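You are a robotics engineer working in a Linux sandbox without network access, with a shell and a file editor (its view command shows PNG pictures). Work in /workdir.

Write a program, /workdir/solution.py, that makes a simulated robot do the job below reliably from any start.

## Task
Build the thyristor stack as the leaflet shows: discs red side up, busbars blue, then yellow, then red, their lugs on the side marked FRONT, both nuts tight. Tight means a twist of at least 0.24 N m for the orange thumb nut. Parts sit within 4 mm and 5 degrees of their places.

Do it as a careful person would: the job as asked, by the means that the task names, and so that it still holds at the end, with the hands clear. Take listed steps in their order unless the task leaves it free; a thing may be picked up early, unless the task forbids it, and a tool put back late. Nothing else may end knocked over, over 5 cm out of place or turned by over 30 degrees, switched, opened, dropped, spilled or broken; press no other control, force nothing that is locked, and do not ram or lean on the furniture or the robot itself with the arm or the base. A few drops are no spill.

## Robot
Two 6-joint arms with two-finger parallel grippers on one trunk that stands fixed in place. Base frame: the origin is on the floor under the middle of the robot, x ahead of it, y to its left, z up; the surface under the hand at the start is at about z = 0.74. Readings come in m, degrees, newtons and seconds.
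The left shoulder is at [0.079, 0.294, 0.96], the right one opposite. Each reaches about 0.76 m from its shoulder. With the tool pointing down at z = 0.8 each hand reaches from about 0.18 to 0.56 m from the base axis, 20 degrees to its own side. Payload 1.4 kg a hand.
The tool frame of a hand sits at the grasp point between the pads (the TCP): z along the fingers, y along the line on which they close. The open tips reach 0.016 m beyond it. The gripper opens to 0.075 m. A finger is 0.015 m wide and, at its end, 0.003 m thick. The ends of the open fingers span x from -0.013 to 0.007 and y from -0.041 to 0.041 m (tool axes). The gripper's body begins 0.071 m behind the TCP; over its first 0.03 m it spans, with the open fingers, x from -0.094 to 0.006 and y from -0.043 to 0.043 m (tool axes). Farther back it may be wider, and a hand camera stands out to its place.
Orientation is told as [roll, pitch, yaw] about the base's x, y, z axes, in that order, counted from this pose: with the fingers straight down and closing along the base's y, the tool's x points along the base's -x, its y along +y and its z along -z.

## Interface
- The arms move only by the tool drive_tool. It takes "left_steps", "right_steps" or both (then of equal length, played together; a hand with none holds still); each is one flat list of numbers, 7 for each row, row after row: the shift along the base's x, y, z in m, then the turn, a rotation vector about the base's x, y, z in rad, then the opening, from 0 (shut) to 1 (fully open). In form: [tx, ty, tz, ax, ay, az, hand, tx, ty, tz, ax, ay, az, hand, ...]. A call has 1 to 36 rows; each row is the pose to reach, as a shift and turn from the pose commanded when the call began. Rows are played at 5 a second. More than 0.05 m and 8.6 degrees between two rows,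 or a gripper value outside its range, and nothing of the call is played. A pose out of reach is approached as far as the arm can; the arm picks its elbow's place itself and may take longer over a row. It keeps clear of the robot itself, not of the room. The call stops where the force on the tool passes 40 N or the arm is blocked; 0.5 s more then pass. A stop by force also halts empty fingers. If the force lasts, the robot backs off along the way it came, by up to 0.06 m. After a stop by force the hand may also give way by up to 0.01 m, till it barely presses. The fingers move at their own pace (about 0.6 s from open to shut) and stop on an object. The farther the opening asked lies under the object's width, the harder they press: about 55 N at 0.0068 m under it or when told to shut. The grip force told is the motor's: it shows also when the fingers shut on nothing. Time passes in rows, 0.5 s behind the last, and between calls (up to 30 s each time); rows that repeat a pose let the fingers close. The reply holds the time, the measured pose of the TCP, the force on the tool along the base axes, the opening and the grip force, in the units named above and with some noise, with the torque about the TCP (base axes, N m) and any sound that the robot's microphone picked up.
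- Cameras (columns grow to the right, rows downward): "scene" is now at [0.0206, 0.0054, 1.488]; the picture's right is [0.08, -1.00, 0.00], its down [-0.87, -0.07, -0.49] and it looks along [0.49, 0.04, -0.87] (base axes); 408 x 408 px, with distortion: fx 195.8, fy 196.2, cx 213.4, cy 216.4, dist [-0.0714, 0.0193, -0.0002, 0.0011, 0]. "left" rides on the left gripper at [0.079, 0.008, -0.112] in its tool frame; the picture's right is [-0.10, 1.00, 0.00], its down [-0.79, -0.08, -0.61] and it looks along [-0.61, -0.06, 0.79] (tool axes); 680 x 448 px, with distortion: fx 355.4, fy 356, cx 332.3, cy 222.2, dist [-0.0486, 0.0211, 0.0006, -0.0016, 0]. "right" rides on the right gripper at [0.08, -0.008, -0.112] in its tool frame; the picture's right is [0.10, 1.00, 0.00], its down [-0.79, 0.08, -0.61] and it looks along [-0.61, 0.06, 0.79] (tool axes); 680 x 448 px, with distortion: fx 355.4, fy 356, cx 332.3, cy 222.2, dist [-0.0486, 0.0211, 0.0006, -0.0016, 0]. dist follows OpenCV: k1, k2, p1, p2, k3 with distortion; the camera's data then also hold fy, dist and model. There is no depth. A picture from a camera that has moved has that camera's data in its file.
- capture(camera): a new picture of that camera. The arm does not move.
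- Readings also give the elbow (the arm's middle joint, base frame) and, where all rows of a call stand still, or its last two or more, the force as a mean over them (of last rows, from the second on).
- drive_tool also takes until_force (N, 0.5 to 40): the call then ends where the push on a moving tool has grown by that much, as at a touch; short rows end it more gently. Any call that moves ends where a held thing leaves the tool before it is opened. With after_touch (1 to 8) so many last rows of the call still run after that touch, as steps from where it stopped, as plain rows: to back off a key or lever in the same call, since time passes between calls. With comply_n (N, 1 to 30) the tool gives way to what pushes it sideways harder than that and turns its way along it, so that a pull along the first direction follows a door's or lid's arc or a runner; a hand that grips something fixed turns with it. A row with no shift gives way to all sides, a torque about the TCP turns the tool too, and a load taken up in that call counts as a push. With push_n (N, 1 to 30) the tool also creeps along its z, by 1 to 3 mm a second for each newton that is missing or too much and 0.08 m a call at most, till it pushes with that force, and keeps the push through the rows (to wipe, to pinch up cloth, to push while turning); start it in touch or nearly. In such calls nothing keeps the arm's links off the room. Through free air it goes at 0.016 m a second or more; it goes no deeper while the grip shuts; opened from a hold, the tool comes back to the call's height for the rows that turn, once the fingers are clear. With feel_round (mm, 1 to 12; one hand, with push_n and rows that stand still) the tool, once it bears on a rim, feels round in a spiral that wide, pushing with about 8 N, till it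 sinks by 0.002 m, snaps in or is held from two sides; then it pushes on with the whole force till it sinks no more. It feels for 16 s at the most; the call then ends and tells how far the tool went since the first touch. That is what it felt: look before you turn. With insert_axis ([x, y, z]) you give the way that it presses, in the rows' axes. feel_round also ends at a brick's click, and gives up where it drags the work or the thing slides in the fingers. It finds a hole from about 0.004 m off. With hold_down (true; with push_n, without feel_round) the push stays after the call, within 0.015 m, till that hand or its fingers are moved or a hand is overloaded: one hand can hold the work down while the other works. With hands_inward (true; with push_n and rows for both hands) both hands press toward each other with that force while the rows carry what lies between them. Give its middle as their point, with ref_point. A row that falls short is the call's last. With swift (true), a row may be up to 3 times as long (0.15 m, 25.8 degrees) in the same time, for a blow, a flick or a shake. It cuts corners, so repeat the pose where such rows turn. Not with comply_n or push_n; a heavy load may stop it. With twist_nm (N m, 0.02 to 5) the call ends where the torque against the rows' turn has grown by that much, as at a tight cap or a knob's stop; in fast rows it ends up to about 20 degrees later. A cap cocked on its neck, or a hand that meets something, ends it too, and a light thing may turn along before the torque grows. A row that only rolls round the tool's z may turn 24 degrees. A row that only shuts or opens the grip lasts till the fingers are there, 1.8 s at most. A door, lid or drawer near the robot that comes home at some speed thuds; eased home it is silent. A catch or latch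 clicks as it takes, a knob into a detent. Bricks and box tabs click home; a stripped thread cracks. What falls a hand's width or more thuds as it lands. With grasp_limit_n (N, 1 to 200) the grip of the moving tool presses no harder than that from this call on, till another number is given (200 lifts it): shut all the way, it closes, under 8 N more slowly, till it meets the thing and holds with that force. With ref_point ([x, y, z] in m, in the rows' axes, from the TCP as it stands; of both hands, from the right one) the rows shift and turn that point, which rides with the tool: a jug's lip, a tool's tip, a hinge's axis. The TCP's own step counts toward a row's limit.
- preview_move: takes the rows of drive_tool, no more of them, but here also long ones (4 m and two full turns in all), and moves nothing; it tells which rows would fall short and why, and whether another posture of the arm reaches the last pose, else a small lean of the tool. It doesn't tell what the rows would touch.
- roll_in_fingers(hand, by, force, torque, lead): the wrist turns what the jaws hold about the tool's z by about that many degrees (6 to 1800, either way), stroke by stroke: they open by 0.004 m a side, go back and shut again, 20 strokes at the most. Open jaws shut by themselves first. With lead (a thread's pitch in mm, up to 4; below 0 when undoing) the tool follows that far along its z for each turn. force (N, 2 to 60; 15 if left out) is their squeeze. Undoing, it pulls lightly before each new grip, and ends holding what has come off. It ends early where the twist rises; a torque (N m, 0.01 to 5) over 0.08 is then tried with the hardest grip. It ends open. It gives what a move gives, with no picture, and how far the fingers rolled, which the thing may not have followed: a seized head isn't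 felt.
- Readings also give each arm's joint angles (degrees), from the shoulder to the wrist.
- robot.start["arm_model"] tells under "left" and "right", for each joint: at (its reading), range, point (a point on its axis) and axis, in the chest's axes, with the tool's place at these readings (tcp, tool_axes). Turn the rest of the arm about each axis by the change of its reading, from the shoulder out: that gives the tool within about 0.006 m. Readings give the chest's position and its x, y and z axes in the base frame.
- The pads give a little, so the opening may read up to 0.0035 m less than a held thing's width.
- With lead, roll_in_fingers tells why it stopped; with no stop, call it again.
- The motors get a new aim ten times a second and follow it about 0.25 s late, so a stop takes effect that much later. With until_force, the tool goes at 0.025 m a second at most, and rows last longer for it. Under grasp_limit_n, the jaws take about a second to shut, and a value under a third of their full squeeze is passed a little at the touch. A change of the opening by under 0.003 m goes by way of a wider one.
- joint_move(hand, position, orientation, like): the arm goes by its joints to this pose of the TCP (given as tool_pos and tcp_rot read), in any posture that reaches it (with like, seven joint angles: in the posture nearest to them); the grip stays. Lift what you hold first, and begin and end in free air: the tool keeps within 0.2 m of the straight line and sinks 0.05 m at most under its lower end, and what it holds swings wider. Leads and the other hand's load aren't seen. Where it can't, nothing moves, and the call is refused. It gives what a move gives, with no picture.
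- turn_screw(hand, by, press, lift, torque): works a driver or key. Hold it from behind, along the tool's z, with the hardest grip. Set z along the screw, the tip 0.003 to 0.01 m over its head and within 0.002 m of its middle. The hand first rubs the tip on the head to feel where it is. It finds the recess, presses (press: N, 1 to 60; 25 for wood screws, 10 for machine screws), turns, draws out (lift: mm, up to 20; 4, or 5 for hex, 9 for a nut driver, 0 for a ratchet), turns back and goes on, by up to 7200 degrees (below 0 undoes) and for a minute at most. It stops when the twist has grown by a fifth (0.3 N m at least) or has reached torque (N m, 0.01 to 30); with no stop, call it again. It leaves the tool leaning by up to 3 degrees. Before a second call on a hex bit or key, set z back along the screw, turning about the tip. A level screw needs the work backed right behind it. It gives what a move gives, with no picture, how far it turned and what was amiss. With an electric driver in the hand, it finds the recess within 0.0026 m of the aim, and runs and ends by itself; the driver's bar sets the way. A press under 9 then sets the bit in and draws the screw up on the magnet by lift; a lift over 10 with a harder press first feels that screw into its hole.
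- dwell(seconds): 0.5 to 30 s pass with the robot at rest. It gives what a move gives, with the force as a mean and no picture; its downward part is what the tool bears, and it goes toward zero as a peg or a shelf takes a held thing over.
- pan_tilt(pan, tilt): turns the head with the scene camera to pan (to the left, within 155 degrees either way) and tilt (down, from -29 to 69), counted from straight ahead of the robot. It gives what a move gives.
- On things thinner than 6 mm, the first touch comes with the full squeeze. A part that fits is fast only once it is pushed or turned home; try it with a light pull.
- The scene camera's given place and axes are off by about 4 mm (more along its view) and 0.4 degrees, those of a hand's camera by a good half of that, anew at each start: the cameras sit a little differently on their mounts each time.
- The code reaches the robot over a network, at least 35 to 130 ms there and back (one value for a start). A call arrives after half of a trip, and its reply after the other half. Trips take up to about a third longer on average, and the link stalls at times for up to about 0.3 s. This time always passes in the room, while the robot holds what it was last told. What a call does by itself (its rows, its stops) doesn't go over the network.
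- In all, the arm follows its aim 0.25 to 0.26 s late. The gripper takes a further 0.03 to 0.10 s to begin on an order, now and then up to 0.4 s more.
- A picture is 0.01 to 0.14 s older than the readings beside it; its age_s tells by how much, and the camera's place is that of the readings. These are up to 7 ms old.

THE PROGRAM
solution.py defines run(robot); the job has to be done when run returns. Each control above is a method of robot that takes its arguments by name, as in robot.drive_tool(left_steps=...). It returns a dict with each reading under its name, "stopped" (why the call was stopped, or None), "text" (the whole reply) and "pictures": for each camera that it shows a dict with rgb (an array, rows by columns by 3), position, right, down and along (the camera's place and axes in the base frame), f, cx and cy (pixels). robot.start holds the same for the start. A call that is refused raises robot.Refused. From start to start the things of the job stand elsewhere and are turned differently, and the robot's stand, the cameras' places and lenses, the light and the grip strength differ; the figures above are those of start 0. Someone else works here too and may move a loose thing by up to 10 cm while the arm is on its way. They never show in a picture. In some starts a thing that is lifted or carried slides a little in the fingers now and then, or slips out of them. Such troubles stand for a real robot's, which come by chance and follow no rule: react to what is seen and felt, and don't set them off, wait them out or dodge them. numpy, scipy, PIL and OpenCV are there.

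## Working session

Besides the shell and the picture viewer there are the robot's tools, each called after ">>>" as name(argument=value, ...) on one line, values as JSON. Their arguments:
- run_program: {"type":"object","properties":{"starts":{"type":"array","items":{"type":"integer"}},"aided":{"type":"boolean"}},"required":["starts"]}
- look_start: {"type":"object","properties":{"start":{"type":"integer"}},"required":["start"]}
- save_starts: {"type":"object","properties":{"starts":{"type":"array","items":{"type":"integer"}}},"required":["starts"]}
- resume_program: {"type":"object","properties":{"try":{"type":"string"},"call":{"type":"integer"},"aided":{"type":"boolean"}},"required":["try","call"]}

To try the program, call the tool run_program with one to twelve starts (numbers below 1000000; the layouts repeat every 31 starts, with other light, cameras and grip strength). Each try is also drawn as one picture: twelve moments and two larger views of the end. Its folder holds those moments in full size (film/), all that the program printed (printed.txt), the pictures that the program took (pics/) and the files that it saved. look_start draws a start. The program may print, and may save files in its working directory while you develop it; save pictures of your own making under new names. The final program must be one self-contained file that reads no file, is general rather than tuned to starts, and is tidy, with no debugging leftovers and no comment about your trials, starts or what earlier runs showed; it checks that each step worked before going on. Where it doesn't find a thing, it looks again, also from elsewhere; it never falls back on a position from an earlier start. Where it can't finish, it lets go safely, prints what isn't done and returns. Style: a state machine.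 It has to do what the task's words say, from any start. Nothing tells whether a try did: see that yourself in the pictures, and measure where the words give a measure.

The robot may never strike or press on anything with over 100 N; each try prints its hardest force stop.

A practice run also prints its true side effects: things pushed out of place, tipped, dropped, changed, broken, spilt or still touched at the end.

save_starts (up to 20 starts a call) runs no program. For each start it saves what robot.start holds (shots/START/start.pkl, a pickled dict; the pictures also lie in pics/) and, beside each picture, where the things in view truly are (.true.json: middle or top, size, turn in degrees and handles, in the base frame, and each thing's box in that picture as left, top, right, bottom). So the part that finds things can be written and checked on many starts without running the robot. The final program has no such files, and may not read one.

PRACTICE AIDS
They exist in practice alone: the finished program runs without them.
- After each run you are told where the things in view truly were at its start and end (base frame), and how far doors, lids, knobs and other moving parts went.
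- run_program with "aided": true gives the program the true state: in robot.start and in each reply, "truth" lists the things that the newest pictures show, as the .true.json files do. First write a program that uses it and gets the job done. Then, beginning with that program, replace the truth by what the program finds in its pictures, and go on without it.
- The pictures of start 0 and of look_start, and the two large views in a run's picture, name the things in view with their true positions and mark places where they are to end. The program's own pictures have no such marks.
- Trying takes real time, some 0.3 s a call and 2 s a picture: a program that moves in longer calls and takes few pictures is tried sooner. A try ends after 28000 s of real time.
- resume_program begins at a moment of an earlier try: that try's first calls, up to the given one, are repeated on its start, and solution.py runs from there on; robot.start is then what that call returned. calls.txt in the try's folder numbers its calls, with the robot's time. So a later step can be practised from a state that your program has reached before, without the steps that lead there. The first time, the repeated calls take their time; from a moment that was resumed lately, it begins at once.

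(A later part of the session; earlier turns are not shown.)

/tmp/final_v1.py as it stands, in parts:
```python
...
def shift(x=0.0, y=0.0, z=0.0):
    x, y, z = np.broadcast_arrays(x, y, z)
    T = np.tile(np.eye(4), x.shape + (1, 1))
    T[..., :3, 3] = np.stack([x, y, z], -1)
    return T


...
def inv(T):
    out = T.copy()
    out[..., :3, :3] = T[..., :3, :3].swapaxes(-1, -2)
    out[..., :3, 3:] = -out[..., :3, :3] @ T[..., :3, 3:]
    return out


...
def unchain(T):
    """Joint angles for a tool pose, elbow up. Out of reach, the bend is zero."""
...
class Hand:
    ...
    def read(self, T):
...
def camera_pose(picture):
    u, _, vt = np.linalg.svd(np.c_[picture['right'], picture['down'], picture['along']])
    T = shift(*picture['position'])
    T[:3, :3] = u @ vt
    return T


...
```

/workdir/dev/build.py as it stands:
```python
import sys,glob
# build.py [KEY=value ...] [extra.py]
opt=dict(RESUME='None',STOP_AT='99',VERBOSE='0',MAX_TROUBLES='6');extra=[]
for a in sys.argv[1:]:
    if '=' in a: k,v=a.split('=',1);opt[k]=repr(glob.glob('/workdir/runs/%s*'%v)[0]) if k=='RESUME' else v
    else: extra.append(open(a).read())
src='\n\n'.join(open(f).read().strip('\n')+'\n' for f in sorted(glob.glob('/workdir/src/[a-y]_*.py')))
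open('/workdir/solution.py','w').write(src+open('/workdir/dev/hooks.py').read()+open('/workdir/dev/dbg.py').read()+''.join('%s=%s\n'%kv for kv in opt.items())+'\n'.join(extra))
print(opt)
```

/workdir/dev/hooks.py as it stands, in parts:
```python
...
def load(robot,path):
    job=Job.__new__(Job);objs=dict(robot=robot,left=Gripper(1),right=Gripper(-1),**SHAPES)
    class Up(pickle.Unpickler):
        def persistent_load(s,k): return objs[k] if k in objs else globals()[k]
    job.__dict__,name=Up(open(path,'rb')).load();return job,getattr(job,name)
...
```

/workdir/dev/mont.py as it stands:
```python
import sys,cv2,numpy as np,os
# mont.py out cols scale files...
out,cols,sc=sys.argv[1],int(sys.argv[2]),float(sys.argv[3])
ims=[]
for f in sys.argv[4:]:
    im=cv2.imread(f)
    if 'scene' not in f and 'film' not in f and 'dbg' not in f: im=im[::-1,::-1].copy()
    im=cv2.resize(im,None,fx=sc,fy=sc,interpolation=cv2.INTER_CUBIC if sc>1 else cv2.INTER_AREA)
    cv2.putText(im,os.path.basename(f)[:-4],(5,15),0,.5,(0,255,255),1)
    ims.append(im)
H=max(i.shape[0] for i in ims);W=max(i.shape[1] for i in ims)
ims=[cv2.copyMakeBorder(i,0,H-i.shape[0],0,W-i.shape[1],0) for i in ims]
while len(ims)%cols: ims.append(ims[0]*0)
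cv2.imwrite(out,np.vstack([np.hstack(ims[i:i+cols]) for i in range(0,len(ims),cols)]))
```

```bash
cd /workdir; cat dev/hooks.py; sed -n 236,256p src/m_job.py; grep -n "def inverse\|def chain\|def solve\|LIMITS" src/a_geometry.py
```

```text
# ======== development hooks
import pickle,io,os,time,glob,json,traceback
np.set_printoptions(precision=1,suppress=True,linewidth=220)
class Spy:
    def __init__(s,robot,n=0):
        s.r=robot;s.n=n;s.start=robot.start;s.Refused=robot.Refused;s.truth=[];s.last=None
    def __getattr__(s,name):
        f=getattr(s.r,name)
        def call(**kw):
            s.n+=1;r=f(**kw)
            if name=='capture': s.truth=r.get('truth') or s.truth
            else: s.last=r
            for k in r:
                if 'out of reach' in k: log(JOB,'  !!',k,r[k])
            if r.get('stopped') and 'torque grew' not in r['stopped']: log(JOB,'  STOP',r['stopped'])
            t=r.get('text','')
            for key in('ound','hear','thud','click','crack'):
                i=t.find(key)
                if i>=0 and name!='capture': log(JOB,'  !!',t[max(0,i-10):i+70].replace('\n',' '));break
            return r
        return call
LOGFILE=[]
def log(job,*a):
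    line=' '.join(map(str,('#%d'%job.robot.n,*a)));LOGFILE.append(line+'\n')
    if a[0] in('TROUBLE','FINISH','GIVE_UP'): print(line,flush=True)
def BENCH(job): return job.foot.T if not job.foot.lost() else turn(2,-135*DEG)
JOB=None
def truth_err(job,thing):
    c=thing.middle() if 'busbar' in thing.shape.name else carry(thing.world(),np.array([[0,0,thing.shape.middle[2]]]))[0]
    ts=[t for t in job.robot.truth if truth_name(t)==thing.shape.name]
    if not ts: return ''
    t=min(ts,key=lambda t:norm(t['centre']-c));return 'true-est %s tilt %s'%((t['centre']-c)@BENCH(job)[:3,:3]*1e3,t['tilt'])+(' z %s yaw %s'%(t['foot_top_z'][0],t['yaw']) if 'nut' in t['name'] else '')
_look=Eyes.look
def look(self,arm,spared=None):
    job=JOB;fits={};_fit=Eyes.fit
    def fit(s,a,thing,*k,**kw):
        fits[thing]=_fit(s,a,thing,*k,**kw);return fits[thing]
    lost=set(job.room.lost());Eyes.fit=fit;before=arm.hand.frames(arm.hand.q)[6];q=arm.hand.q
    try: seen=_look(self,arm,spared)
    finally: Eyes.fit=_fit
    im=canvas(arm.picture)
    for f in fits.values():
        if f.count: draw_fit(im,arm.picture,f)
    cv2.imwrite('dbg_%03d.jpg'%job.robot.n,im[::-1,::-1],[1,85])
    th=job.move.thing if job.move else None
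    o=' '.join('%s!%.2f/%d/%.0f'%(t.shape.name[:4],f.share,f.count,f.surprise) for t,f in fits.items() if t not in seen and f.count>=20)
    x=''
    if th in fits: x='| %s %.2f/%d/%.0f %s'%(th.shape.name[:4],fits[th].share,fits[th].count,fits[th].surprise,truth_err(job,th))
    if th is not None and th.parent is job.move.arm.hand: x+=' inhand %s'%(step_between(np.eye(4),job.move.grip@th.T)*U)
    x+=''.join(' LOST '+t.shape.name for t in set(job.room.lost())-lost)
    shares='>'.join(SHARES);SHARES.clear()
    log(job,' look',arm.side[0],shares,'seen',len(seen),'innov %.1f'%(norm(arm.hand.frames(q)[6][:3,3]-before[:3,3])*1e3),o,x)
    return seen
Eyes.look=look
_lay_all=Eyes.lay_all;SHARES=[]
def lay_all(self,arm,things):
    r=_lay_all(self,arm,things);SHARES.append('%.2f'%r[0]);return r
Eyes.lay_all=lay_all
_look_both=Eyes.look_both
def look_both(self,arm,thing):
    job=JOB;fits=[];_fit=Eyes.fit
    def fit(s,a,t,*k,**kw):
        f=_fit(s,a,t,*k,**kw)
        if t is thing: fits.append((a,f))
        return f
    Eyes.fit=fit;before=thing.world()
    try: seen=_look_both(self,arm,thing)
    finally: Eyes.fit=_fit
    ims=[]
    for a in (arm.partner,arm):
        im=canvas(a.picture);f=Fit(a.picture,thing.shape,inv(a.eye.world())@thing.world(),np.eye(6)*1e-10,self.blockers(a,self.room.others(thing)),spans=(2,))
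        if f.count: draw_fit(im,a.picture,f)
        ims.append(im[::-1,::-1])
    cv2.imwrite('both_%03d.jpg'%job.robot.n,np.hstack(ims),[1,85])
    x=' inhand %s'%(step_between(np.eye(4),job.move.grip@thing.T)*U) if thing.parent is arm.hand else ' seat %s'%(step_between(np.eye(4),inv(job.seated())@thing.T)*U)
    log(job,' both',thing.shape.name[:4],'n',seen.count(thing),' '.join('%s%.2f/%d/%.0f'%(a.side[0],f.share,f.count,f.surprise) for a,f in fits),'moved %.1f'%(norm((thing.world()-before)[:3,3])*1e3),truth_err(job,thing),x)
    return seen
Eyes.look_both=look_both
_find=Eyes.find
def find(self,arm,thing):
    a=thing.world();r=_find(self,arm,thing)
    if r: log(JOB,' found',thing.shape.name,'moved %.0f'%(norm((thing.world()-a)[:2,3])*1e3) if a[2,3]>0 else '',truth_err(JOB,thing))
    return r
Eyes.find=find
_lettered=Eyes.lettered
def lettered(self,arm,points):
    r=_lettered(self,arm,points);p=carry(inv(arm.eye.world()),points);shown=arm.picture.shows(p,self.blockers(arm,self.room.others()))
    if shown.any(): log(JOB,' lettered',r,'shown %.2f'%shown.mean(),np.percentile(sample(arm.picture.smooth,arm.picture.project(p[shown])[None])[0,:,0],[15,50,85]))
    return r
Eyes.lettered=lettered
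_look_round=Eyes.look_round
def look_round(self,arm):
    _look_round(self,arm);room=self.room;B=inv(BENCH(JOB));c=carry(B@room.mat.T,room.mat.shape.corners)[:,:2];L=B@room.leaflet.T
    log(JOB,' room mat',c.min(0)*1e3,c.max(0)*1e3,'leaflet',L[:3,3]*1e3,round(yaw_of(L)/DEG),'lost',[t.shape.name for t in room.lost()],'owed',(room.looks_owed()>0).sum(),'odd',((room.looks_owed()>0)&(room.worth==ODD)).sum())
Eyes.look_round=look_round
_settle=Arm.settle
def settle(self,T,tol,*a,**k):
    n=JOB.robot.n;m=_settle(self,T,tol,*a,**k)
    if VERBOSE: log(JOB,' settle',self.side[0],'%d calls miss %.1f'%(JOB.robot.n-n,m*1e3),'trim',self.trim/DEG)
    return m
Arm.settle=settle
_follow=Arm.follow
def follow(self,way,pace=1.0,**k):
    _follow(self,way,pace,**k)
    if VERBOSE: log(JOB,' follow',self.side[0],len(way),'miss',(self.hand.world()[:3,3]-way[-1][:3,3])@BENCH(JOB)[:3,:3]*1e3,'dq',(self.hand.q-self.aim)/DEG)
Arm.follow=follow
_play=Arm.play;PLAYS=[]
def play(self,joints,*a,**k):
    q0=self.hand.q;r=_play(self,joints,*a,**k)
    PLAYS.append(dict(n=JOB.robot.n,side=self.side,q0=q0,q=self.hand.q,aim=self.aim,cmd=unchain(inv(self.hand.place)@self.command),trim=self.trim,lead=self.lead,rows=len(joints),held=self.held and self.held.shape.name,give=self.give(self.aim,self.force),force=self.force,op=self.opening))
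    return r
Arm.play=play
_wiggle=Job.wiggle
def wiggle(self,arm,place,radius):
    a=(inv(place)@arm.held.world());_wiggle(self,arm,place,radius);b=(inv(place)@arm.held.world())
    log(self,' wiggle %.1f'%(radius*1e3),step_between(np.eye(4),a)*U,'->',step_between(np.eye(4),b)*U)
Job.wiggle=wiggle
_twist=Job.twist
def twist(self,turns,grip,torque,press=0.0):
    arm=self.move.arm;info=[];pl=arm.play
    def play(joints,*a,**k):
        a0=arm.hand.world();r=pl(joints,*a,**k);L=self.robot.last
        if 'twist_nm' in k and L: info.append('| %s by %.1f lag %s Tz %s op %.1f'%(r and r[11:17],-step_between(a0,arm.hand.world())[5]/DEG,(step_between(arm.aimed(),arm.hand.world())*U)[[0,1,2,5]].round(1),L[arm.side+'_ft_torque'][2],arm.opening*1e3))
        return r
    arm.play=play
    try: r=_twist(self,turns,grip,torque,press)
    finally: del arm.play
    log(self,' twist',grip,'z %.1f gap %.1f'%(self.move.thing.T[2,3]*1e3,self.over_bar(self.move.thing)*1e3),r,'turned %.0f'%(self.turned/DEG),*info);return r
Job.twist=twist
def lean_of(g): return round(np.degrees(np.arctan2(g[:2,2]@-g[:2,0]/max(norm(g[:2,0]),1e-9),-g[2,2])))
def tilt_of(T): return np.degrees(np.arccos(np.clip(T[2,2],-1,1)))
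def describe(job):
    m=job.move;B=inv(BENCH(job));f=lambda T:'%s/%.0f'%(((B@T)[:2,3]*1e3).round(),yaw_of(B@T)/DEG)
    if isinstance(m,Haul): return '%s %s cost %.1f from %s to %s joints %s'%(m.thing.shape.name+('' if m.hooked else ' SHOVE way %s tilt %.0f'%((B[:3,:3]@m.way*1e3).round(),tilt_of(m.thing.world()))),m.arm.side,m.cost,f(m.thing.world()),f(trailed(m.thing.world()@m.twin,m.way)),m.arm.hand.joints(m.thing.world()@m.twin@m.tool)[0]/DEG)
    return '%s %s cost %.1f lean %d at %s w%.0f from %s to %s'%(m.thing.shape.name,m.arm.side,m.cost,lean_of(m.grip),(carry(m.grip,PAD)[0]*1e3).round(),m.width*1e3,f(m.thing.world()),'STACK tilt %.0f z %.0f'%(np.degrees(np.arccos(min(1,m.goal[2,2]))),(m.goal[2,3]-TABLE)*1e3) if m.final else f(m.goal)+('' if m.hold else ' RIGHT tilt %.0f -> %.0f fall %.0f'%(tilt_of(m.thing.world()),tilt_of(m.goal),(carry(m.goal,m.thing.shape.corners)[:,2].min()-TABLE)*1e3)))
def persistent(job):
    ids={id(job.robot):'robot'};objs={'robot':job.robot}
    for k,v in list(job.shapes.items())+[(a.side,a.gripper) for a in job.arms]+[(k,v) for k,v in globals().items() if isinstance(v,type) and v.__module__==Job.__module__]:
        ids[id(v)]=k;objs[k]=v
    return ids,objs
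def save(job,state):
    ids,_=persistent(job)
    class P(pickle.Pickler):
        def persistent_id(s,o): return ids.get(id(o))
    pics=[a.picture for a in job.arms]
    for a in job.arms:
        p=Picture.__new__(Picture);p.__dict__={k:v for k,v in a.picture.__dict__.items() if np.size(v)<100};a.picture=p
    with open('ck_%03d_%s.pkl'%(job.robot.n,state.__name__),'wb') as f: P(f).dump((job.__dict__,state.__name__))
    for a,p in zip(job.arms,pics): a.picture=p
def load(robot,path):
    job=Job.__new__(Job);objs=dict(robot=robot,left=Gripper(1),right=Gripper(-1),**SHAPES)
    class Up(pickle.Unpickler):
        def persistent_load(s,k): return objs[k] if k in objs else globals()[k]
    job.__dict__,name=Up(open(path,'rb')).load();return job,getattr(job,name)
def run(robot):
    global JOB,SHAPES
    SHAPES=all_shapes();t0=time.time()
    if RESUME:
        spy=Spy(robot,int(os.path.basename(RESUME).split('_')[1]));job,state=load(spy,RESUME)
    else:
        job=Job(Spy(robot));state=job.survey
    JOB=job;troubles=0
    if 'experiment' in globals(): state=experiment(job,state)
    while state:
        log(job,state.__name__.upper(),'%.0fs'%(time.time()-t0),describe(job) if state.__name__ in('fetch','haul') else '')
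        if job.robot.n and hasattr(job,state.__name__): save(job,state)
        if state.__name__=='choose' and len(job.stack)>STOP_AT: break
        try: state=state()
        except Trouble as e:
            log(job,'TROUBLE',e);troubles+=1
            if troubles>MAX_TROUBLES: break
            state=job.react(e)
        except Exception:
            print(traceback.format_exc());break
    if PLAYS: pickle.dump(PLAYS,open('plays.pkl','wb'))
    if LOGFILE: open('log.txt','w').write(''.join(LOGFILE))
        """Move a part toward its seat; failing that, bring one within reach, clear a way for one, or push one."""
        planner, stuck = self.planner, [part for part in parts if not self.planner.takes(part)]
        return (cheapest(self.plan(part) for part in parts if part not in stuck)
                or cheapest(planner.haul(part) or planner.right(part) for part in stuck)
                or cheapest(planner.shove(part) for part in stuck if part.askew() and self.detours % 4 < 2)
                or cheapest(map(self.make_room, parts))
                or cheapest(planner.right(part) or planner.shove(part) for part in parts if part.parent is None))

    def choose(self):
        """Plan the next move of the part that the leaflet asks for; one that lies askew comes first."""
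        if not self.stack or self.room.lost() and self.room.looks_owed().any():
            return self.search
        if self.foot.lost():
            raise Trouble('the foot is not found')
        if any(thing.in_doubt for thing in self.room.others()) and self.detours < MOST_DETOURS:
            return self.examine
        if self.to_turn:
            return self.reach_nut
        if len(self.stack) > len(LEAFLET):
            return self.finish
        if self.misfits >= 3 and self.stack[-1].shape.name in ('disc', 'insulator'):
```

```bash
cd /workdir; python3 dev/build.py MAX_TROUBLES=20 STOP_AT=1 VERBOSE=1
```

```text
{'RESUME': 'None', 'STOP_AT': '1', 'VERBOSE': '1', 'MAX_TROUBLES': '20'}
```

>>> run_program(starts=[24,26], aided=true)

```text
start 24: the program ran to its end; ended at 119 s after 77 calls; force stops 0; side effects: none; picture: runs/025_start24/film.png
truly, at the start (base frame, m): brown insulator middle [0.528, 0.094, 0.749], turned -12.0 degrees; blue-tipped busbar middle [0.289, -0.04, 0.762], turned -132.0 degrees; cooling block middle [0.507, 0.226, 0.752], turned -133.0 degrees; disc thyristor middle [0.447, 0.133, 0.75], turned -123.0 degrees; yellow-tipped busbar middle [0.363, -0.108, 0.762], turned -132.0 degrees; cooling block middle [0.615, 0.191, 0.752], turned 52.0 degrees; disc thyristor middle [0.375, 0.03, 0.75], turned -148.0 degrees; red-tipped busbar middle [0.507, -0.201, 0.761], turned 142.0 degrees; cooling block middle [0.651, 0.101, 0.752], turned -137.0 degrees; brown insulator middle [0.465, 0.049, 0.749], turned 51.0 degrees; clamp bar middle [0.727, -0.016, 0.745], turned -85.0 degrees; orange thumb nut middle [0.646, -0.056, 0.75], turned -118.0 degrees; orange thumb nut middle [0.63, -0.127, 0.75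], turned -137.0 degrees; stack foot middle [0.544, -0.021, 0.834], turned -135.0 degrees; busbar rest middle [0.376, -0.12, 0.745], turned -132.0 degrees
truly, at the end (base frame, m): brown insulator middle [0.528, 0.094, 0.749], turned -12.0 degrees; blue-tipped busbar middle [0.289, -0.04, 0.762], turned -132.0 degrees; cooling block middle [0.507, 0.226, 0.752], turned -133.0 degrees; disc thyristor middle [0.396, 0.143, 0.75], turned -64.0 degrees; yellow-tipped busbar middle [0.363, -0.108, 0.762], turned -132.0 degrees; cooling block middle [0.615, 0.191, 0.752], turned 52.0 degrees; disc thyristor middle [0.375, 0.03, 0.75], turned -148.0 degrees; red-tipped busbar middle [0.507, -0.201, 0.761], turned 142.0 degrees; cooling block middle [0.651, 0.101, 0.752], turned -137.0 degrees; brown insulator middle [0.544, -0.022, 0.765], turned 34.0 degrees; clamp bar middle [0.727, -0.016, 0.745], turned -85.0 degrees; orange thumb nut middle [0.646, -0.056, 0.75], turned -118.0 degrees; orange thumb nut middle [0.63, -0.127, 0.75], turned -137.0 degrees; stack foot middle [0.544, -0.021, 0.834], turned -135.0 degrees; busbar rest middle [0.376, -0.12, 0.745], turned -132.0 degrees; leaflet middle [0.789, -0.225, 0.873], turned -130.0 degrees
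truly, parts that move: printer power switch slides from 0 (shut) to 10 (open) mm: 0 at the start, 0 to 0 on the way, 0 at the end

start 26: the program ran to its end; ended at 106 s after 74 calls; force stops 0; side effects: none; picture: runs/025_start26/film.png
truly, at the start (base frame, m): brown insulator middle [0.54, 0.122, 0.749], turned -127.0 degrees; blue-tipped busbar middle [0.29, -0.032, 0.762], turned -131.0 degrees; cooling block middle [0.549, 0.247, 0.752], turned -129.0 degrees; disc thyristor middle [0.453, 0.156, 0.75], turned -120.0 degrees; yellow-tipped busbar middle [0.365, -0.099, 0.762], turned -131.0 degrees; cooling block middle [0.624, 0.179, 0.752], turned -144.0 degrees; disc thyristor middle [0.379, 0.049, 0.75], turned -167.0 degrees; red-tipped busbar middle [0.465, -0.181, 0.762], turned -143.0 degrees; cooling block middle [0.655, 0.088, 0.752], turned -139.0 degrees; brown insulator middle [0.494, 0.059, 0.749], turned 50.0 degrees; clamp bar middle [0.733, -0.066, 0.745], turned -121.0 degrees; orange thumb nut middle [0.669, -0.009, 0.75], turned -19.0 degrees; orange thumb nut middle [0.593, -0.112, 0.75], turned -128.0 degrees; busbar rest middle [0.378, -0.11, 0.745], turned -131.0 degrees; stack foot middle [0.544, -0.021, 0.834], turned -135.0 degrees
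truly, at the end (base frame, m): brown insulator middle [0.54, 0.122, 0.749], turned -127.0 degrees; blue-tipped busbar middle [0.29, -0.032, 0.762], turned -131.0 degrees; cooling block middle [0.549, 0.247, 0.752], turned -129.0 degrees; disc thyristor middle [0.453, 0.156, 0.75], turned -120.0 degrees; yellow-tipped busbar middle [0.365, -0.099, 0.762], turned -131.0 degrees; cooling block middle [0.624, 0.179, 0.752], turned -144.0 degrees; disc thyristor middle [0.379, 0.049, 0.75], turned -167.0 degrees; red-tipped busbar middle [0.465, -0.181, 0.762], turned -143.0 degrees; cooling block middle [0.655, 0.088, 0.752], turned -139.0 degrees; brown insulator middle [0.544, -0.021, 0.765], turned 41.0 degrees; clamp bar middle [0.733, -0.066, 0.745], turned -121.0 degrees; orange thumb nut middle [0.669, -0.009, 0.75], turned -19.0 degrees; orange thumb nut middle [0.593, -0.112, 0.75], turned -128.0 degrees; stack foot middle [0.544, -0.021, 0.834], turned -135.0 degrees; busbar rest middle [0.378, -0.11, 0.745], turned -131.0 degrees; leaflet middle [0.787, -0.22, 0.873], turned -137.0 degrees
truly, parts that move: printer power switch slides from 0 (shut) to 10 (open) mm: 0 at the start, 0 to 0 on the way, 0 at the end
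```

```bash
cd /workdir; cat runs/025_start26/log.txt | cut -c1-200 | tail -62; python3 - <<'E'
import pickle,numpy as np
np.set_printoptions(precision=1,suppress=True,linewidth=200)
for s in (24,26):
    print(s)
    for p in pickle.load(open(f'runs/025_start{s}/plays.pkl','rb')):
        if p['held']: print(p['n'],p['side'],np.degrees(p['aim']))
E
```

```text
#22  look l 0.90 seen 9 innov 0.5  
#22  room mat [-278.19 -251.51] [276.16 749.66] leaflet [-25.54 319.8    0.56] -2 lost [] owed 119 odd 11
#22 SEARCH 63s 
#22 READ_FOOT 63s 
#23  follow l 1 miss [-0.14 -1.53 -1.69] dq [ 0.14  0.13  0.24 -0.19 -0.15 -0.02]
#24  look l 0.78 seen 12 innov 2.1  
#24  lettered True shown 1.00 [28.53 51.69 70.21]
#24 CHOOSE 70s 
#24 FETCH 72s insulator left cost 12.1 lean 20 at [-0.  0.  7.] w42 from [-21. -93.]/49 to [   9. -207.]/46
#25  follow l 1 miss [-0.98 -0.64  0.95] dq [ 0.09 -0.25  0.27 -0.1  -0.27  0.28]
#26  look l 0.87 seen 9 innov 0.8  | insu 0.90/61/1 true-est [ 0.73  2.47 -0.03] tilt 0
#27  follow l 1 miss [ 0.42 -0.97 -0.36] dq [ 0.01 -0.37  0.84 -0.75 -0.13  0.19]
#27  settle l 1 calls miss 1.1 trim [0. 0. 0. 0. 0. 0.]
#28  follow l 1 miss [ 1.81 -0.98 -0.22] dq [-0.15 -0.34  0.76 -0.54 -0.09  0.03]
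#30  settle l 2 calls miss 1.5 trim [ 0.06  0.08 -0.39  0.1   0.11  0.13]
#32  follow l 1 miss [-0.49  0.36 -0.18] dq [-0.02  0.32 -0.57  0.46  0.14  0.13]
#33  look l 0.88 seen 9 innov 0.9  | insu 0.77/44/1 true-est [ 1.27 -0.13  0.82] tilt 0 inhand [ 0.08  0.01 -1.77  0.38 -0.16 -0.01]
#33 SET_ASIDE 92s 
#34  follow l 1 miss [-1.27  0.57 -0.56] dq [ 0.09  0.16  0.05 -0.38  0.12  0.01]
#35  follow l 1 miss [-0.66  0.36 -1.64] dq [ 0.04  0.3   0.01 -0.38  0.04  0.13]
#35  settle l 1 calls miss 1.8 trim [ 0.06  0.08 -0.39  0.1   0.11  0.13]
#36  follow l 1 miss [-0.58  1.34  2.19] dq [-0.   -0.16 -0.42  0.53  0.02  0.17]
#39  follow l 1 miss [-1.36  1.57  0.23] dq [ 0.1   0.17 -0.3  -0.07 -0.02  0.27]
#40  look l 0.82 seen 12 innov 0.8  | insu 0.87/60/0 true-est [ 1.14  1.88 -0.02] tilt 0
#40 CHOOSE 110s 
#40 FETCH 112s insulator left cost 9.7 lean 61 at [ 0. -0. 12.] w42 from [   7. -207.]/46 to STACK tilt 0 z 19
#41  follow l 1 miss [-1.58  0.52 -0.15] dq [ 0.25  0.2  -0.19 -0.07 -0.23  0.13]
#42  look l 0.73 seen 13 innov 2.4 disc!0.56/64/1 | insu 0.71/63/1 true-est [ 1.11  1.78 -0.08] tilt 0
#43  follow l 1 miss [-0.63 -1.11 -1.42] dq [ 0.08 -0.14 -0.13  0.76  0.09  0.19]
#43  settle l 1 calls miss 2.0 trim [ 0.06  0.08 -0.39  0.1   0.11  0.13]
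#44  follow l 1 miss [-2.16  1.95  0.23] dq [ 0.09 -0.14 -0.56  0.68  0.18  0.19]
#46  settle l 2 calls miss 1.2 trim [ 0.09  0.06  0.06 -0.15  0.   -0.05]
#48  follow l 1 miss [-0.43 -1.72 -1.21] dq [ 0.11  0.13  0.24 -0.21  0.12 -0.01]
#49  look l 0.68 seen 15 innov 0.4  | insu 0.79/34/3 true-est [-0.22  0.21  0.09] tilt 0 inhand [ 1.03  0.37  0.28 -1.19  0.95 -0.24]
#49 BRING 134s 
#50  follow l 1 miss [-1.28 -1.35 -0.97] dq [ 0.24  0.01  0.09  0.07 -0.25 -0.07]
#50  settle l 0 calls miss 2.1 trim [ 0.09  0.06  0.06 -0.15  0.   -0.05]
#51  follow l 1 miss [-1.21 -1.48 -0.75] dq [ 0.24 -0.03  0.26 -0.15 -0.33 -0.03]
#52  follow r 1 miss [ 2.14  0.02 -5.67] dq [-0.06 -1.3   3.64 -2.17 -0.13 -0.  ]
#52 LOWER 149s 
#53  look r 0.84 seen 7 innov 7.3   inhand [ 1.03  0.37  0.28 -1.19  0.95 -0.24]
#54  look l 0.70 seen 6 innov 0.9   inhand [ 1.01  0.35  0.3  -1.18  0.94 -0.24]
#54  both insu n 2 r0.79/29/4 l0.73/37/1 moved 2.2 true-est [-0.54  1.46 -0.04] tilt 1  inhand [-0.28 -0.89  0.24 -0.79  0.54 -0.15]
#55  follow l 1 miss [-0.96 -0.82 -1.22] dq [ 0.1   0.14  0.31 -0.59  0.11 -0.16]
#55  settle l 1 calls miss 1.8 trim [ 0.09  0.06  0.06 -0.15  0.   -0.05]
#57  look r 0.33>0.34>0.85 seen 7 innov 5.9   inhand [-0.31 -0.92  0.24 -0.78  0.53 -0.15]
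#58  look l 0.68 seen 7 innov 0.3   inhand [-0.32 -0.93  0.26 -0.78  0.52 -0.14]
#58  both insu n 2 r0.83/30/1 l0.81/36/1 moved 1.1 true-est [-0.03  1.14 -0.43] tilt 1  inhand [-0.31 -0.65  0.3  -0.92  0.78 -0.09]
#63  settle l 5 calls miss 1.7 trim [ 0.02 -0.21  0.23  0.07  0.07  0.07]
#64  follow l 1 miss [-0.85 -0.38  0.9 ] dq [ 0.07 -0.2   0.04  0.24  0.06  0.11]
#67  follow l 1 miss [ 0.9  -1.01 -0.63] dq [-0.16 -0.15  0.13  0.41  0.35 -0.1 ]
#67 CHECK 179s 
#68  look r 0.87 seen 7 innov 0.5  
#69  look l 0.57 seen 6 innov 1.8  
#69  both insu n 2 r0.64/42/0 l0.68/62/5 r0.63/41/0 l0.69/62/4 l0.74/61/2 r0.36/45/0 moved 1.8 true-est [0.73 2.49 1.03] tilt 0  seat [-1.37 -0.58 -0.85 -2.23  2.94 -0.  ]
#70  follow r 1 miss [-0.05 -1.47 -0.05] dq [ 0.23 -0.1  -0.08  0.27 -0.01 -0.13]
#71  follow l 1 miss [-1.91 -1.01  2.51] dq [ 0.12 -0.14 -0.19  0.39 -0.03  0.1 ]
#72  follow r 1 miss [-1.01  0.47  1.67] dq [ 0.   -0.29  0.25 -0.51 -0.05  0.48]
#73  look r 0.80 seen 10 innov 3.0  
#74  look l 0.89 seen 8 innov 0.4  
#74  both insu n 2 r0.73/63/1 l0.84/61/1 moved 0.5 true-est [-0.08  2.21 -0.06] tilt 0  seat [-0.12 -0.32  0.25  0.47  0.25 -0.  ]
#74 CHOOSE 198s 
24
22 left [-28.7  47.4  65.6  53.2  -0.   55.7]
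24 left [-25.1  42.3  77.6  46.2  -0.1   0.1]
25 left [-25.2  44.5  78.6  43.1  -0.1   0.1]
26 left [-25.2  46.3  79.1  40.8  -0.1   0.1]
36 left [-32.3  44.3  70.7  30.9   1.5  -3.3]
38 left [-24.9  36.9  86.1  22.9   1.9  -4.6]
39 left [-24.9  39.2  87.1  19.7   1.9  -4.6]
40 left [-24.9  41.4  87.8  16.8   1.9  -4.6]
53 left [-27.5  29.6 130.  -54.5   7.5  -3.3]
55 left [-29.1  39.5  99.9 -35.6 -14.3   8.1]
56 left [-30.2  48.   91.2 -35.5 -13.3   7.7]
64 left [-30.5  49.1  89.  -32.6 -13.    7.9]
67 left [-30.5  49.8  88.6 -32.5 -13.    8.1]
68 left [-30.5  49.8  88.6 -32.5 -13.    8.1]
69 left [-30.5  49.8  88.6 -32.5 -13.    8.1]
70 left [-30.5  49.8  88.6 -32.5 -13.    8.1]
71 left [-30.5  49.8  88.6 -32.5 -13.    8.1]
72 left [-30.5  51.4  88.4 -33.9 -12.9   8.1]
26
32 left [-29.   48.6  63.1  34.5   0.4  -5.7]
34 left [-28.2  27.5 102.4  16.4  -1.1  -1.8]
35 left [-28.2  30.2 103.4  12.7  -1.1  -1.7]
36 left [-28.3  32.7 104.    9.5  -1.1  -1.7]
48 left [-22.1  24.6 142.6 -61.  -15.5   5.7]
50 left [-28.5  40.6 101.8 -37.8 -15.    4.9]
51 left [-29.9  47.8  91.1 -34.6 -13.8   4.2]
55 left [-30.1  49.1  89.9 -34.2 -13.7   4.4]
59 left [-30.   49.9  90.  -35.3 -13.8   4.3]
60 left [-30.   49.9  90.  -35.3 -13.8   4.3]
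61 left [-30.   49.9  90.  -35.3 -13.8   4.3]
62 left [-30.   49.9  90.  -35.3 -13.8   4.3]
63 left [-30.   49.9  90.  -35.3 -13.8   4.3]
64 left [-30.   51.5  89.8 -36.7 -13.8   4.2]
```

```bash
cd /workdir; cat runs/024_start26/pics/048_right.json | head -c 900; echo; grep -n "def camera_pose" -A6 src/*.py; cat > /tmp/jq.py <<'E'
import sys,json,glob,os,numpy as np
exec(open('/tmp/final_v1.py').read())
np.set_printoptions(precision=1,suppress=True,linewidth=200)
run=sys.argv[1];lo,hi=int(sys.argv[2]),int(sys.argv[3])
import pickle
M={}
for side,s in(('left',1),('right',-1)):
    T=np.eye(4);T[:3,0]=[-0.1*s,1,0];T[:3,1]=[-0.79,-0.08*s,-0.61];T[:3,2]=[-0.61,-0.06*s,0.79];T[:3,3]=[0.08,0.008*s,-0.112]
    u,_,v=np.linalg.svd(T[:3,:3]);T[:3,:3]=u@v;M[side]=T
for f in sorted(glob.glob(run+'/pics/*.json')):
    n,side=os.path.basename(f)[:-5].split('_')
    if side=='scene' or not lo<=int(n)<=hi: continue
    d=json.load(open(f));T=camera_pose({k:np.array(v) if isinstance(v,list) else v for k,v in d.items()})@inv(M[side])
    q=unchain(inv(shift(0.06,0.3*(1 if side=='left' else -1),0.96))@T)
    print(n,side,np.degrees(q),(T[:3,3]*1e3).round())
E
python3 /tmp/jq.py runs/024_start26 28 90; echo; python3 /tmp/jq.py runs/024_start24 20 120
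```

```text
{"position": [0.5566, -0.0412, 0.9377], "right": [-0.6816, -0.7287, -0.0661], "down": [-0.7118, 0.6393, 0.291], "along": [-0.1697, 0.2455, -0.9545], "f": 355.4, "cx": 332.3, "cy": 222.2, "fy": 356.0, "dist": [-0.0486, 0.0211, 0.0006, -0.0016, 0], "model": "radial", "age_s": 0.087}
src/d_vision.py:3:def camera_pose(picture):
src/d_vision.py-4-    u, _, vt = np.linalg.svd(np.c_[picture['right'], picture['down'], picture['along']])
src/d_vision.py-5-    T = shift(*picture['position'])
src/d_vision.py-6-    T[:3, :3] = u @ vt
src/d_vision.py-7-    return T
src/d_vision.py-8-
src/d_vision.py-9-
029 right [  50.4   62.    46.    46.3  -18.7 -111.6] [484.  68. 796.]
031 right [  50.7   62.3   47.7   44.1  -18.5 -111.2] [481.  69. 786.]
033 right [  50.7   62.3   47.7   44.1  -18.5 -111.2] [481.  69. 786.]
039 right [  50.6   60.5   46.7   46.9  -18.1 -111.3] [481.  69. 804.]
047 left [-15.8   4.8 142.  -38.5 -18.2   0.3] [386. 154. 852.]
048 right [ 41.5  75.1  17.   68.3 -20.3 -90. ] [537. -11. 805.]
049 right [ 41.5  75.1  17.   68.3 -20.3 -90. ] [537. -11. 805.]
053 left [-15.8   4.8 142.  -38.5 -18.1   0.3] [386. 154. 851.]
054 right [ 43.1  78.2  15.9  67.  -26.1 -88.5] [537.  -9. 793.]
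056 right [ 43.1  78.2  16.   67.  -26.1 -88.5] [537.  -9. 793.]
058 right [ 43.1  78.2  15.9  67.  -26.1 -88.5] [537.  -9. 793.]
061 right [ 43.1  77.7  12.5  70.9 -26.1 -88.5] [536.  -8. 812.]
068 right [ 42.4  41.2  68.9  55.2 -27.6 -81.8] [454. -96. 871.]
069 right [ 42.4  41.2  68.9  55.1 -27.6 -81.8] [454. -96. 871.]
081 right [ 40.6  57.2  58.7  52.8 -21.4 -86. ] [473. -80. 780.]
085 left [-18.7  51.4  47.9  63.1  -1.5  -1.2] [482. 152. 842.]
088 left [-22.3  42.9  80.8   8.7   8.3 -16.2] [535. 118. 790.]

021 left [-34.   31.9 105.6 -19.5   8.9 -16.8] [466.  42. 807.]
022 left [-34.   31.8 105.6 -19.5   8.9 -16.8] [466.  42. 807.]
026 right [47.5 39.3 81.1 21.8  1.9 -4.7] [371.  42. 799.]
034 right [47.8 38.4 81.  23.4  2.  -4.8] [367.  42. 806.]
043 right [19.4 56.4 47.8 38.4  0.9 -1.9] [ 570. -119.  807.]
046 right [  52.9   57.6   53.    45.6  -18.4 -107.8] [454.  67. 800.]
052 right [  53.    57.2   51.8   48.2  -18.9 -107.9] [453.  65. 808.]
057 left [ -2.5  15.4 120.3  14.4 -58.6  60.3] [353. 165. 842.]
058 right [ 42.1  77.8  11.5  69.5 -20.7 -82.7] [537.  -3. 806.]
059 right [ 42.1  77.8  11.5  69.5 -20.7 -82.7] [537.  -3. 806.]
062 right [ 42.1  79.1   6.9  73.1 -20.7 -82.7] [537.  -4. 814.]
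064 right [ 42.1  79.1   6.9  73.1 -20.7 -82.7] [537.  -4. 814.]
065 right [ 42.1  79.1   6.9  73.1 -20.7 -82.7] [537.  -4. 814.]
069 right [ 48.9  58.8  36.5  66.2 -19.8 -76. ] [464.  17. 857.]
074 right [ 49.2  58.   37.   67.2 -19.6 -75.5] [459.  15. 862.]
082 right [ 53.   52.6  62.1  51.1 -19.2 -81.8] [410.   6. 799.]
086 left [-28.4  49.1  64.9  52.3  -0.1  52. ] [448. 130. 790.]
094 left [-28.4  48.4  64.1  53.7  -0.   52.3] [449. 129. 799.]
102 left [-36.6  42.1  75.6  48.4  -0.1  -2.7] [361.  73. 799.]
106 right [ 41.2  36.4  87.8  15.1 -15.9  32.8] [422. -13. 800.]
112 right [ 41.2  35.6  86.5  17.4 -16.1  32.9] [423. -13. 809.]
120 right [50.7 60.5 41.8 31.8 -1.1  2.3] [433. 153. 809.]
```

```bash
cd /workdir; python3 /tmp/jq.py runs/024_start24 560 900 | tr '\n' ';' | cut -c1-6000
```

```text
561 left [-19.6  49.9  62.8  34.9  -9.2  26.4] [523. 128. 791.];568 left [-22.2  36.9  74.   38.6  10.7 -31.8] [478. 138. 839.];570 left [-18.4  44.1  77.4  21.1 -13.   26. ] [508. 131. 781.];579 left [-18.1  42.7  76.1  22.4 -13.1  26.5] [516. 131. 798.];586 left [-31.5  46.3  68.2  41.6  26.2 -66.3] [476.  89. 798.];589 right [45.3 50.1 68.3  4.1 -4.1  5.4] [473. 106. 806.];596 right [45.2 49.3 68.8  4.6 -3.8  5.3] [471. 104. 809.];600 left [-21.5   9.9 102.5  12.7  -0.4  -9.8] [451. 137. 914.];601 right [ 28.2  34.1  55.8  33.   11.2 -14.1] [537. -19. 976.];603 left [-21.5   9.9 102.5  12.7  -0.5  -9.8] [451. 137. 914.];604 right [ 28.2  35.3  55.7  32.7  11.  -13.6] [539. -18. 966.];617 left [-21.5  10.  102.4  12.7  -0.5  -9.8] [451. 136. 914.];618 right [ 28.2  35.1  53.8  34.5  11.  -13.4] [539. -19. 976.];620 right [ 13.9  50.2  72.6  -5.9  16.1 -14.6] [ 621. -124.  805.];628 right [ 13.5  49.9  71.6  -4.7  16.1 -14.5] [ 625. -127.  813.];632 left [ -5.9  15.2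  56.6  56.6 -19.9  17.6] [ 493.  211. 1082.];633 right [ 23.4  60.5   7.9  60.7  37.8 -43.6] [574.   7. 985.];635 left [ -5.9  15.1  56.6  56.6 -19.9  17.6] [ 493.  211. 1082.];636 right [ 23.5  58.4  13.1  57.3  38.  -43.6] [574.   9. 981.];638 right [ 23.5  58.   14.1  56.8  38.  -43.6] [574.   9. 980.];653 right [ 41.   50.7  26.3  50.6 -37.7  40.6] [552.  23. 988.];654 left [ -5.8  15.2  56.5  56.6 -19.9  17.6] [ 493.  212. 1083.];657 right [ 30.5  15.2  84.6  11.5 -20.5  18.1] [ 519.  -82. 1003.];664 left [-27.4  44.8  48.3  60.6 -11.1  41.4] [483.  77. 890.];667 right [ 19.7  58.9  55.7   2.2  17.  -16.2] [638. -54. 806.];670 left [-15.4  65.6  35.   23.3 -35.2  16.8] [638.  52. 834.];672 left [-15.5  65.5  35.1  23.2 -35.2  16.8] [638.  51. 834.];675 right [  6.5  52.9  63.6   6.1  36.9 -29. ] [ 627. -152.  821.];679 right [16.7 60.4 48.8 14.3 29.3  7. ] [612. -44. 819.];681 right [16.4 60.2 49.1 14.4 29.3  6.9] [613. -48. 820.];691 right [12.6 70.8 23.5 30.  31.4  3.4] [657. -75. 839.];694 right [16.1 66.5 10.9 63.1  0.3 -4.4] [ 611. -143.  885.];696 right [16.1 67.1 11.1 63.7  0.4 -4.4] [ 608. -144.  878.];701 right [ 16.1  63.8  46.4  14.1  38.6 -38.1] [629. -50. 802.];704 right [ 15.9  63.6  50.   11.3  39.1 -38.2] [621. -53. 789.];708 right [ 15.7  61.2  49.1  14.4  39.2 -38. ] [622. -54. 812.];711 left [ -3.2  30.   25.3  74.1 -29.7  43.1] [ 530.  218. 1126.];712 right [ 22.5  52.6  25.6  49.1  41.5 -42.3] [570.   6. 982.];714 left [ -3.2  30.   25.4  74.  -29.7  43.1] [ 530.  218. 1126.];716 left [ -3.2  30.   25.4  74.  -29.7  43.1] [ 530.  218. 1126.];718 left [ -3.2  30.   25.3  74.1 -29.7  43.1] [ 530.  218. 1126.];720 right [ 22.6  52.4  28.   46.7  41.8 -42.3] [570.   9. 973.];722 right [ 22.6  52.4  28.   46.7  41.8 -42.3] [570.   9. 973.];731 right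 [ 42.9  56.7  13.7  60.9 -44.6  49.6] [547.  26. 997.];732 left [ -3.2  30.   25.4  74.  -29.7  43.1] [ 530.  217. 1126.];734 left [ -3.2  30.   25.4  74.  -29.7  43.1] [ 530.  217. 1126.];736 left [ -3.2  30.   25.4  74.  -29.7  43.1] [ 530.  217. 1126.];740 right [  5.7  51.1  46.   29.9  44.6 -34.9] [ 628. -144.  909.];741 left [-38.9  52.6  25.6  52.3  41.4 -42. ] [565.   6. 976.];743 left [-38.9  52.6  25.6  52.3  41.4 -42. ] [565.   6. 976.];745 left [-38.9  52.6  25.6  52.3  41.4 -42. ] [565.   6. 976.];764 right [  5.7  51.3  45.6  30.   44.6 -34.9] [ 629. -144.  909.];780 right [  5.7  51.4  45.6  30.   44.6 -34.9] [ 629. -144.  909.];793 right [  5.7  51.5  45.5  30.   44.6 -34.9] [ 629. -144.  908.];807 right [  5.7  51.6  45.4  30.1  44.6 -35. ] [ 629. -144.  908.];820 right [  5.7  51.5  45.6  30.   44.7 -35. ] [ 629. -144.  908.];831 left [-39.   52.7  24.3  53.   41.2 -41.9] [565.   4. 981.];832 right [  5.7  51.5  45.6  30.   44.7 -35. ] [ 629. -144.  907.];
```

```bash
cd /workdir; rm -f m.png; python3 dev/mont.py m.png 4 0.55 $(for n in 618 620 628 632 633 635 636 638 653 654 657 664 667 670 675 679 681 691 694 701 704 708 711 712; do ls runs/024_start24/pics/${n}_*.png; done)
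```

```text
(no output)
```

View /workdir/m.png

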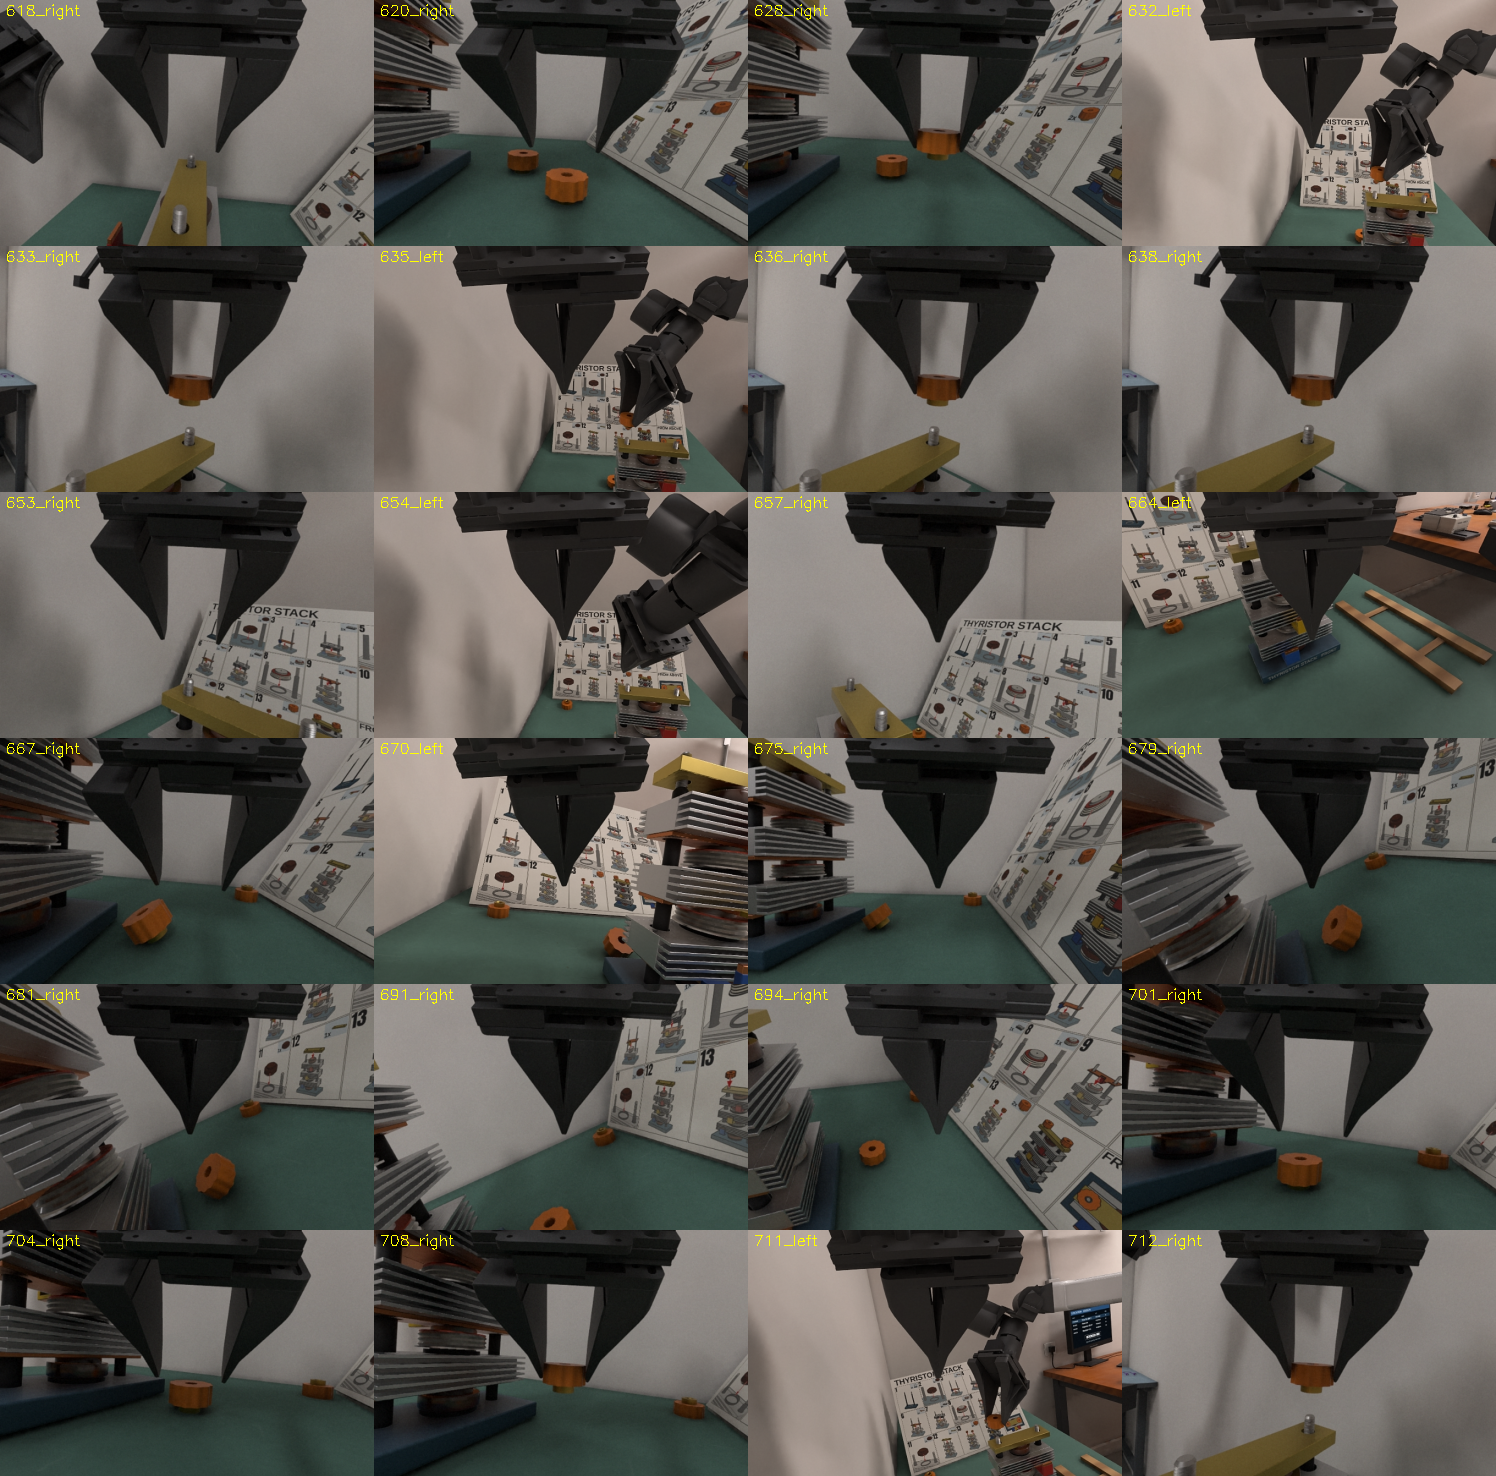

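```bash
cd /workdir; ls runs | tail -30 | tr '\n' ' '; cat > /tmp/bends.py <<'E'
import glob,pickle,numpy as np,re,os
for d in sorted(glob.glob('/workdir/runs/02[0-3]_start*')):
    if not os.path.exists(d+'/plays.pkl'): continue
    P=pickle.load(open(d+'/plays.pkl','rb'));L=open(d+'/log.txt').read().splitlines()
    st=[(int(l.split()[0][1:]),l.split()[1]) for l in L if re.match(r'#\d+ [A-Z_]+ \d+s',l)]
    out=[]
    for (a,s),(b,_) in zip(st,st[1:]):
        if s in('LOWER','THREAD'):
            q=[p for p in P if a<p['n']<=b and p['held']]
            if q: out.append('%s%s%d'%(q[0]['held'][:2],q[0]['side'][0].upper(),min(np.degrees(p['aim'][2]) for p in q)))
    print(os.path.basename(d),' '.join(out))
E
python3 /tmp/bends.py; grep -h -o "stack foot middle \[[^]]*\]" -r /workdir/runs/*/printed.txt 2>/dev/null | sort | uniq -c | head; python3 - <<'E'
import glob,json,collections
c=collections.Counter()
for f in glob.glob('/workdir/shots/*/pics/000_scene.true.json'):
    d=json.load(open(f))
    for t in (d if isinstance(d,list) else d.get('things',[])):
        if 'foot' in t.get('name',''): c[tuple(t.get('centre',t.get('middle'))[:2])]+=1
print(c)
E
```

```text
017_start22 018_start0 018_start22 019_start3 019_start8 020_start18 020_start20 020_start6 020_start9 021_start2 021_start4 021_start5 021_start6 022_start10 022_start11 022_start12 022_start13 023_start14 023_start15 023_start16 023_start17 023_start19 023_start23 024_start24 024_start25 024_start26 024_start27 024_start28 025_start24 025_start26 020_start18 inR71 inR71 inR72 blL78 coR112 diL104 yeL71 coR110 coR110 coR110 coR106 diR43 reR76 coR51 inR87 clR99 thR42 thR69
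020_start20 inR74 inR75 blL40 coR104 diL81 yeL59 coR98 diR44 reR41 coR45 inR82 clR95 clR97 thR44 thR39
020_start6 inR90 blL51 coR115 diL77 yeR60 yeR59 yeR58 yeR70 yeR69 yeR54 yeR55 yeR56 yeR60 yeR59 yeR60 yeR54
020_start9 inR55 inR55 blL60 coR101 diL97 diL93 yeL70 coR93 diR18 diR39 diR97 diR50 diR51 reL53 coR74 inR86 clR97 thR38 thR65
021_start2 inL88 blL67 coR89 diL94 yeL69 coR91 diR102 reR42 coR81 inR69 clR61
021_start4 inL88 blL72 coR90 diL93 yeL68 coR87 diL44 reL53 coR79 inR71 clR47
021_start5 inL94 blL65 coR86 diL96 yeL75 coR83 diR99 reL46 coR80 inL65 clR36
021_start6 inR45 blL59 coR117 diL80 yeR61 coR114 diR64 reR71 coR75 inR106 clR104
022_start10 inR46 blL82 coR98 diL99 yeL69 coR80 diR43 reL46 coR91 inR77 clR90 thR24 thR60
022_start11 inL88 blL69 coR90 diL96 yeL75 coR84 diR101 reL55 coR74 inR74 clR88 thR27 thR47
022_start12 inL93 blL83 coR83 diL98 yeL74 coR77 diR93 reR60 coR45 inR44 clR84 thR29 thR50
022_start13 inL85 blL67 coR92 diL96 yeL69 coR75 diR96 reR58 coR70 inR54 clR74 thR26 thL27
023_start14 inR45 blL78 coR102 diL96 yeL71 coR92 diR28 reR43 coR69 inR94 clR87 thR26 thR68
023_start15 inL89 inL90 inL87 blL67 coR85 diL94 yeL69 coR86 diL46 reL53 coR75 inL66 clR62 thR27 thR26 thR48
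023_start16 inL95 blL67 coR86 diL102 yeL74 coR83 diL46 reR64 coR70 inL68 clR58 thR26 thR50
023_start17 inL89 blL61 coR84 diL96 yeL72 coR85 diR91 reR24 coR63 inR70 clR56 thR27 thR49
023_start19 inR70 blL71 coR108 diL98 yeL71 coR104 diR50 reR46 coR65 inR100 clR94 thR65 thL28
023_start23 inL87 blL65 coR84 diL94 yeL79 coR72 diL42 reR51 coR70 inL62 clR56 thR29 thR49
Counter({(0.544, -0.021): 15, (0.474, -0.092): 4, (0.509, -0.056): 3, (0.544, -0.092): 2, (0.509, -0.057): 2, (0.509, -0.127): 2, (0.474, -0.163): 1, (0.58, 0.014): 1})
```

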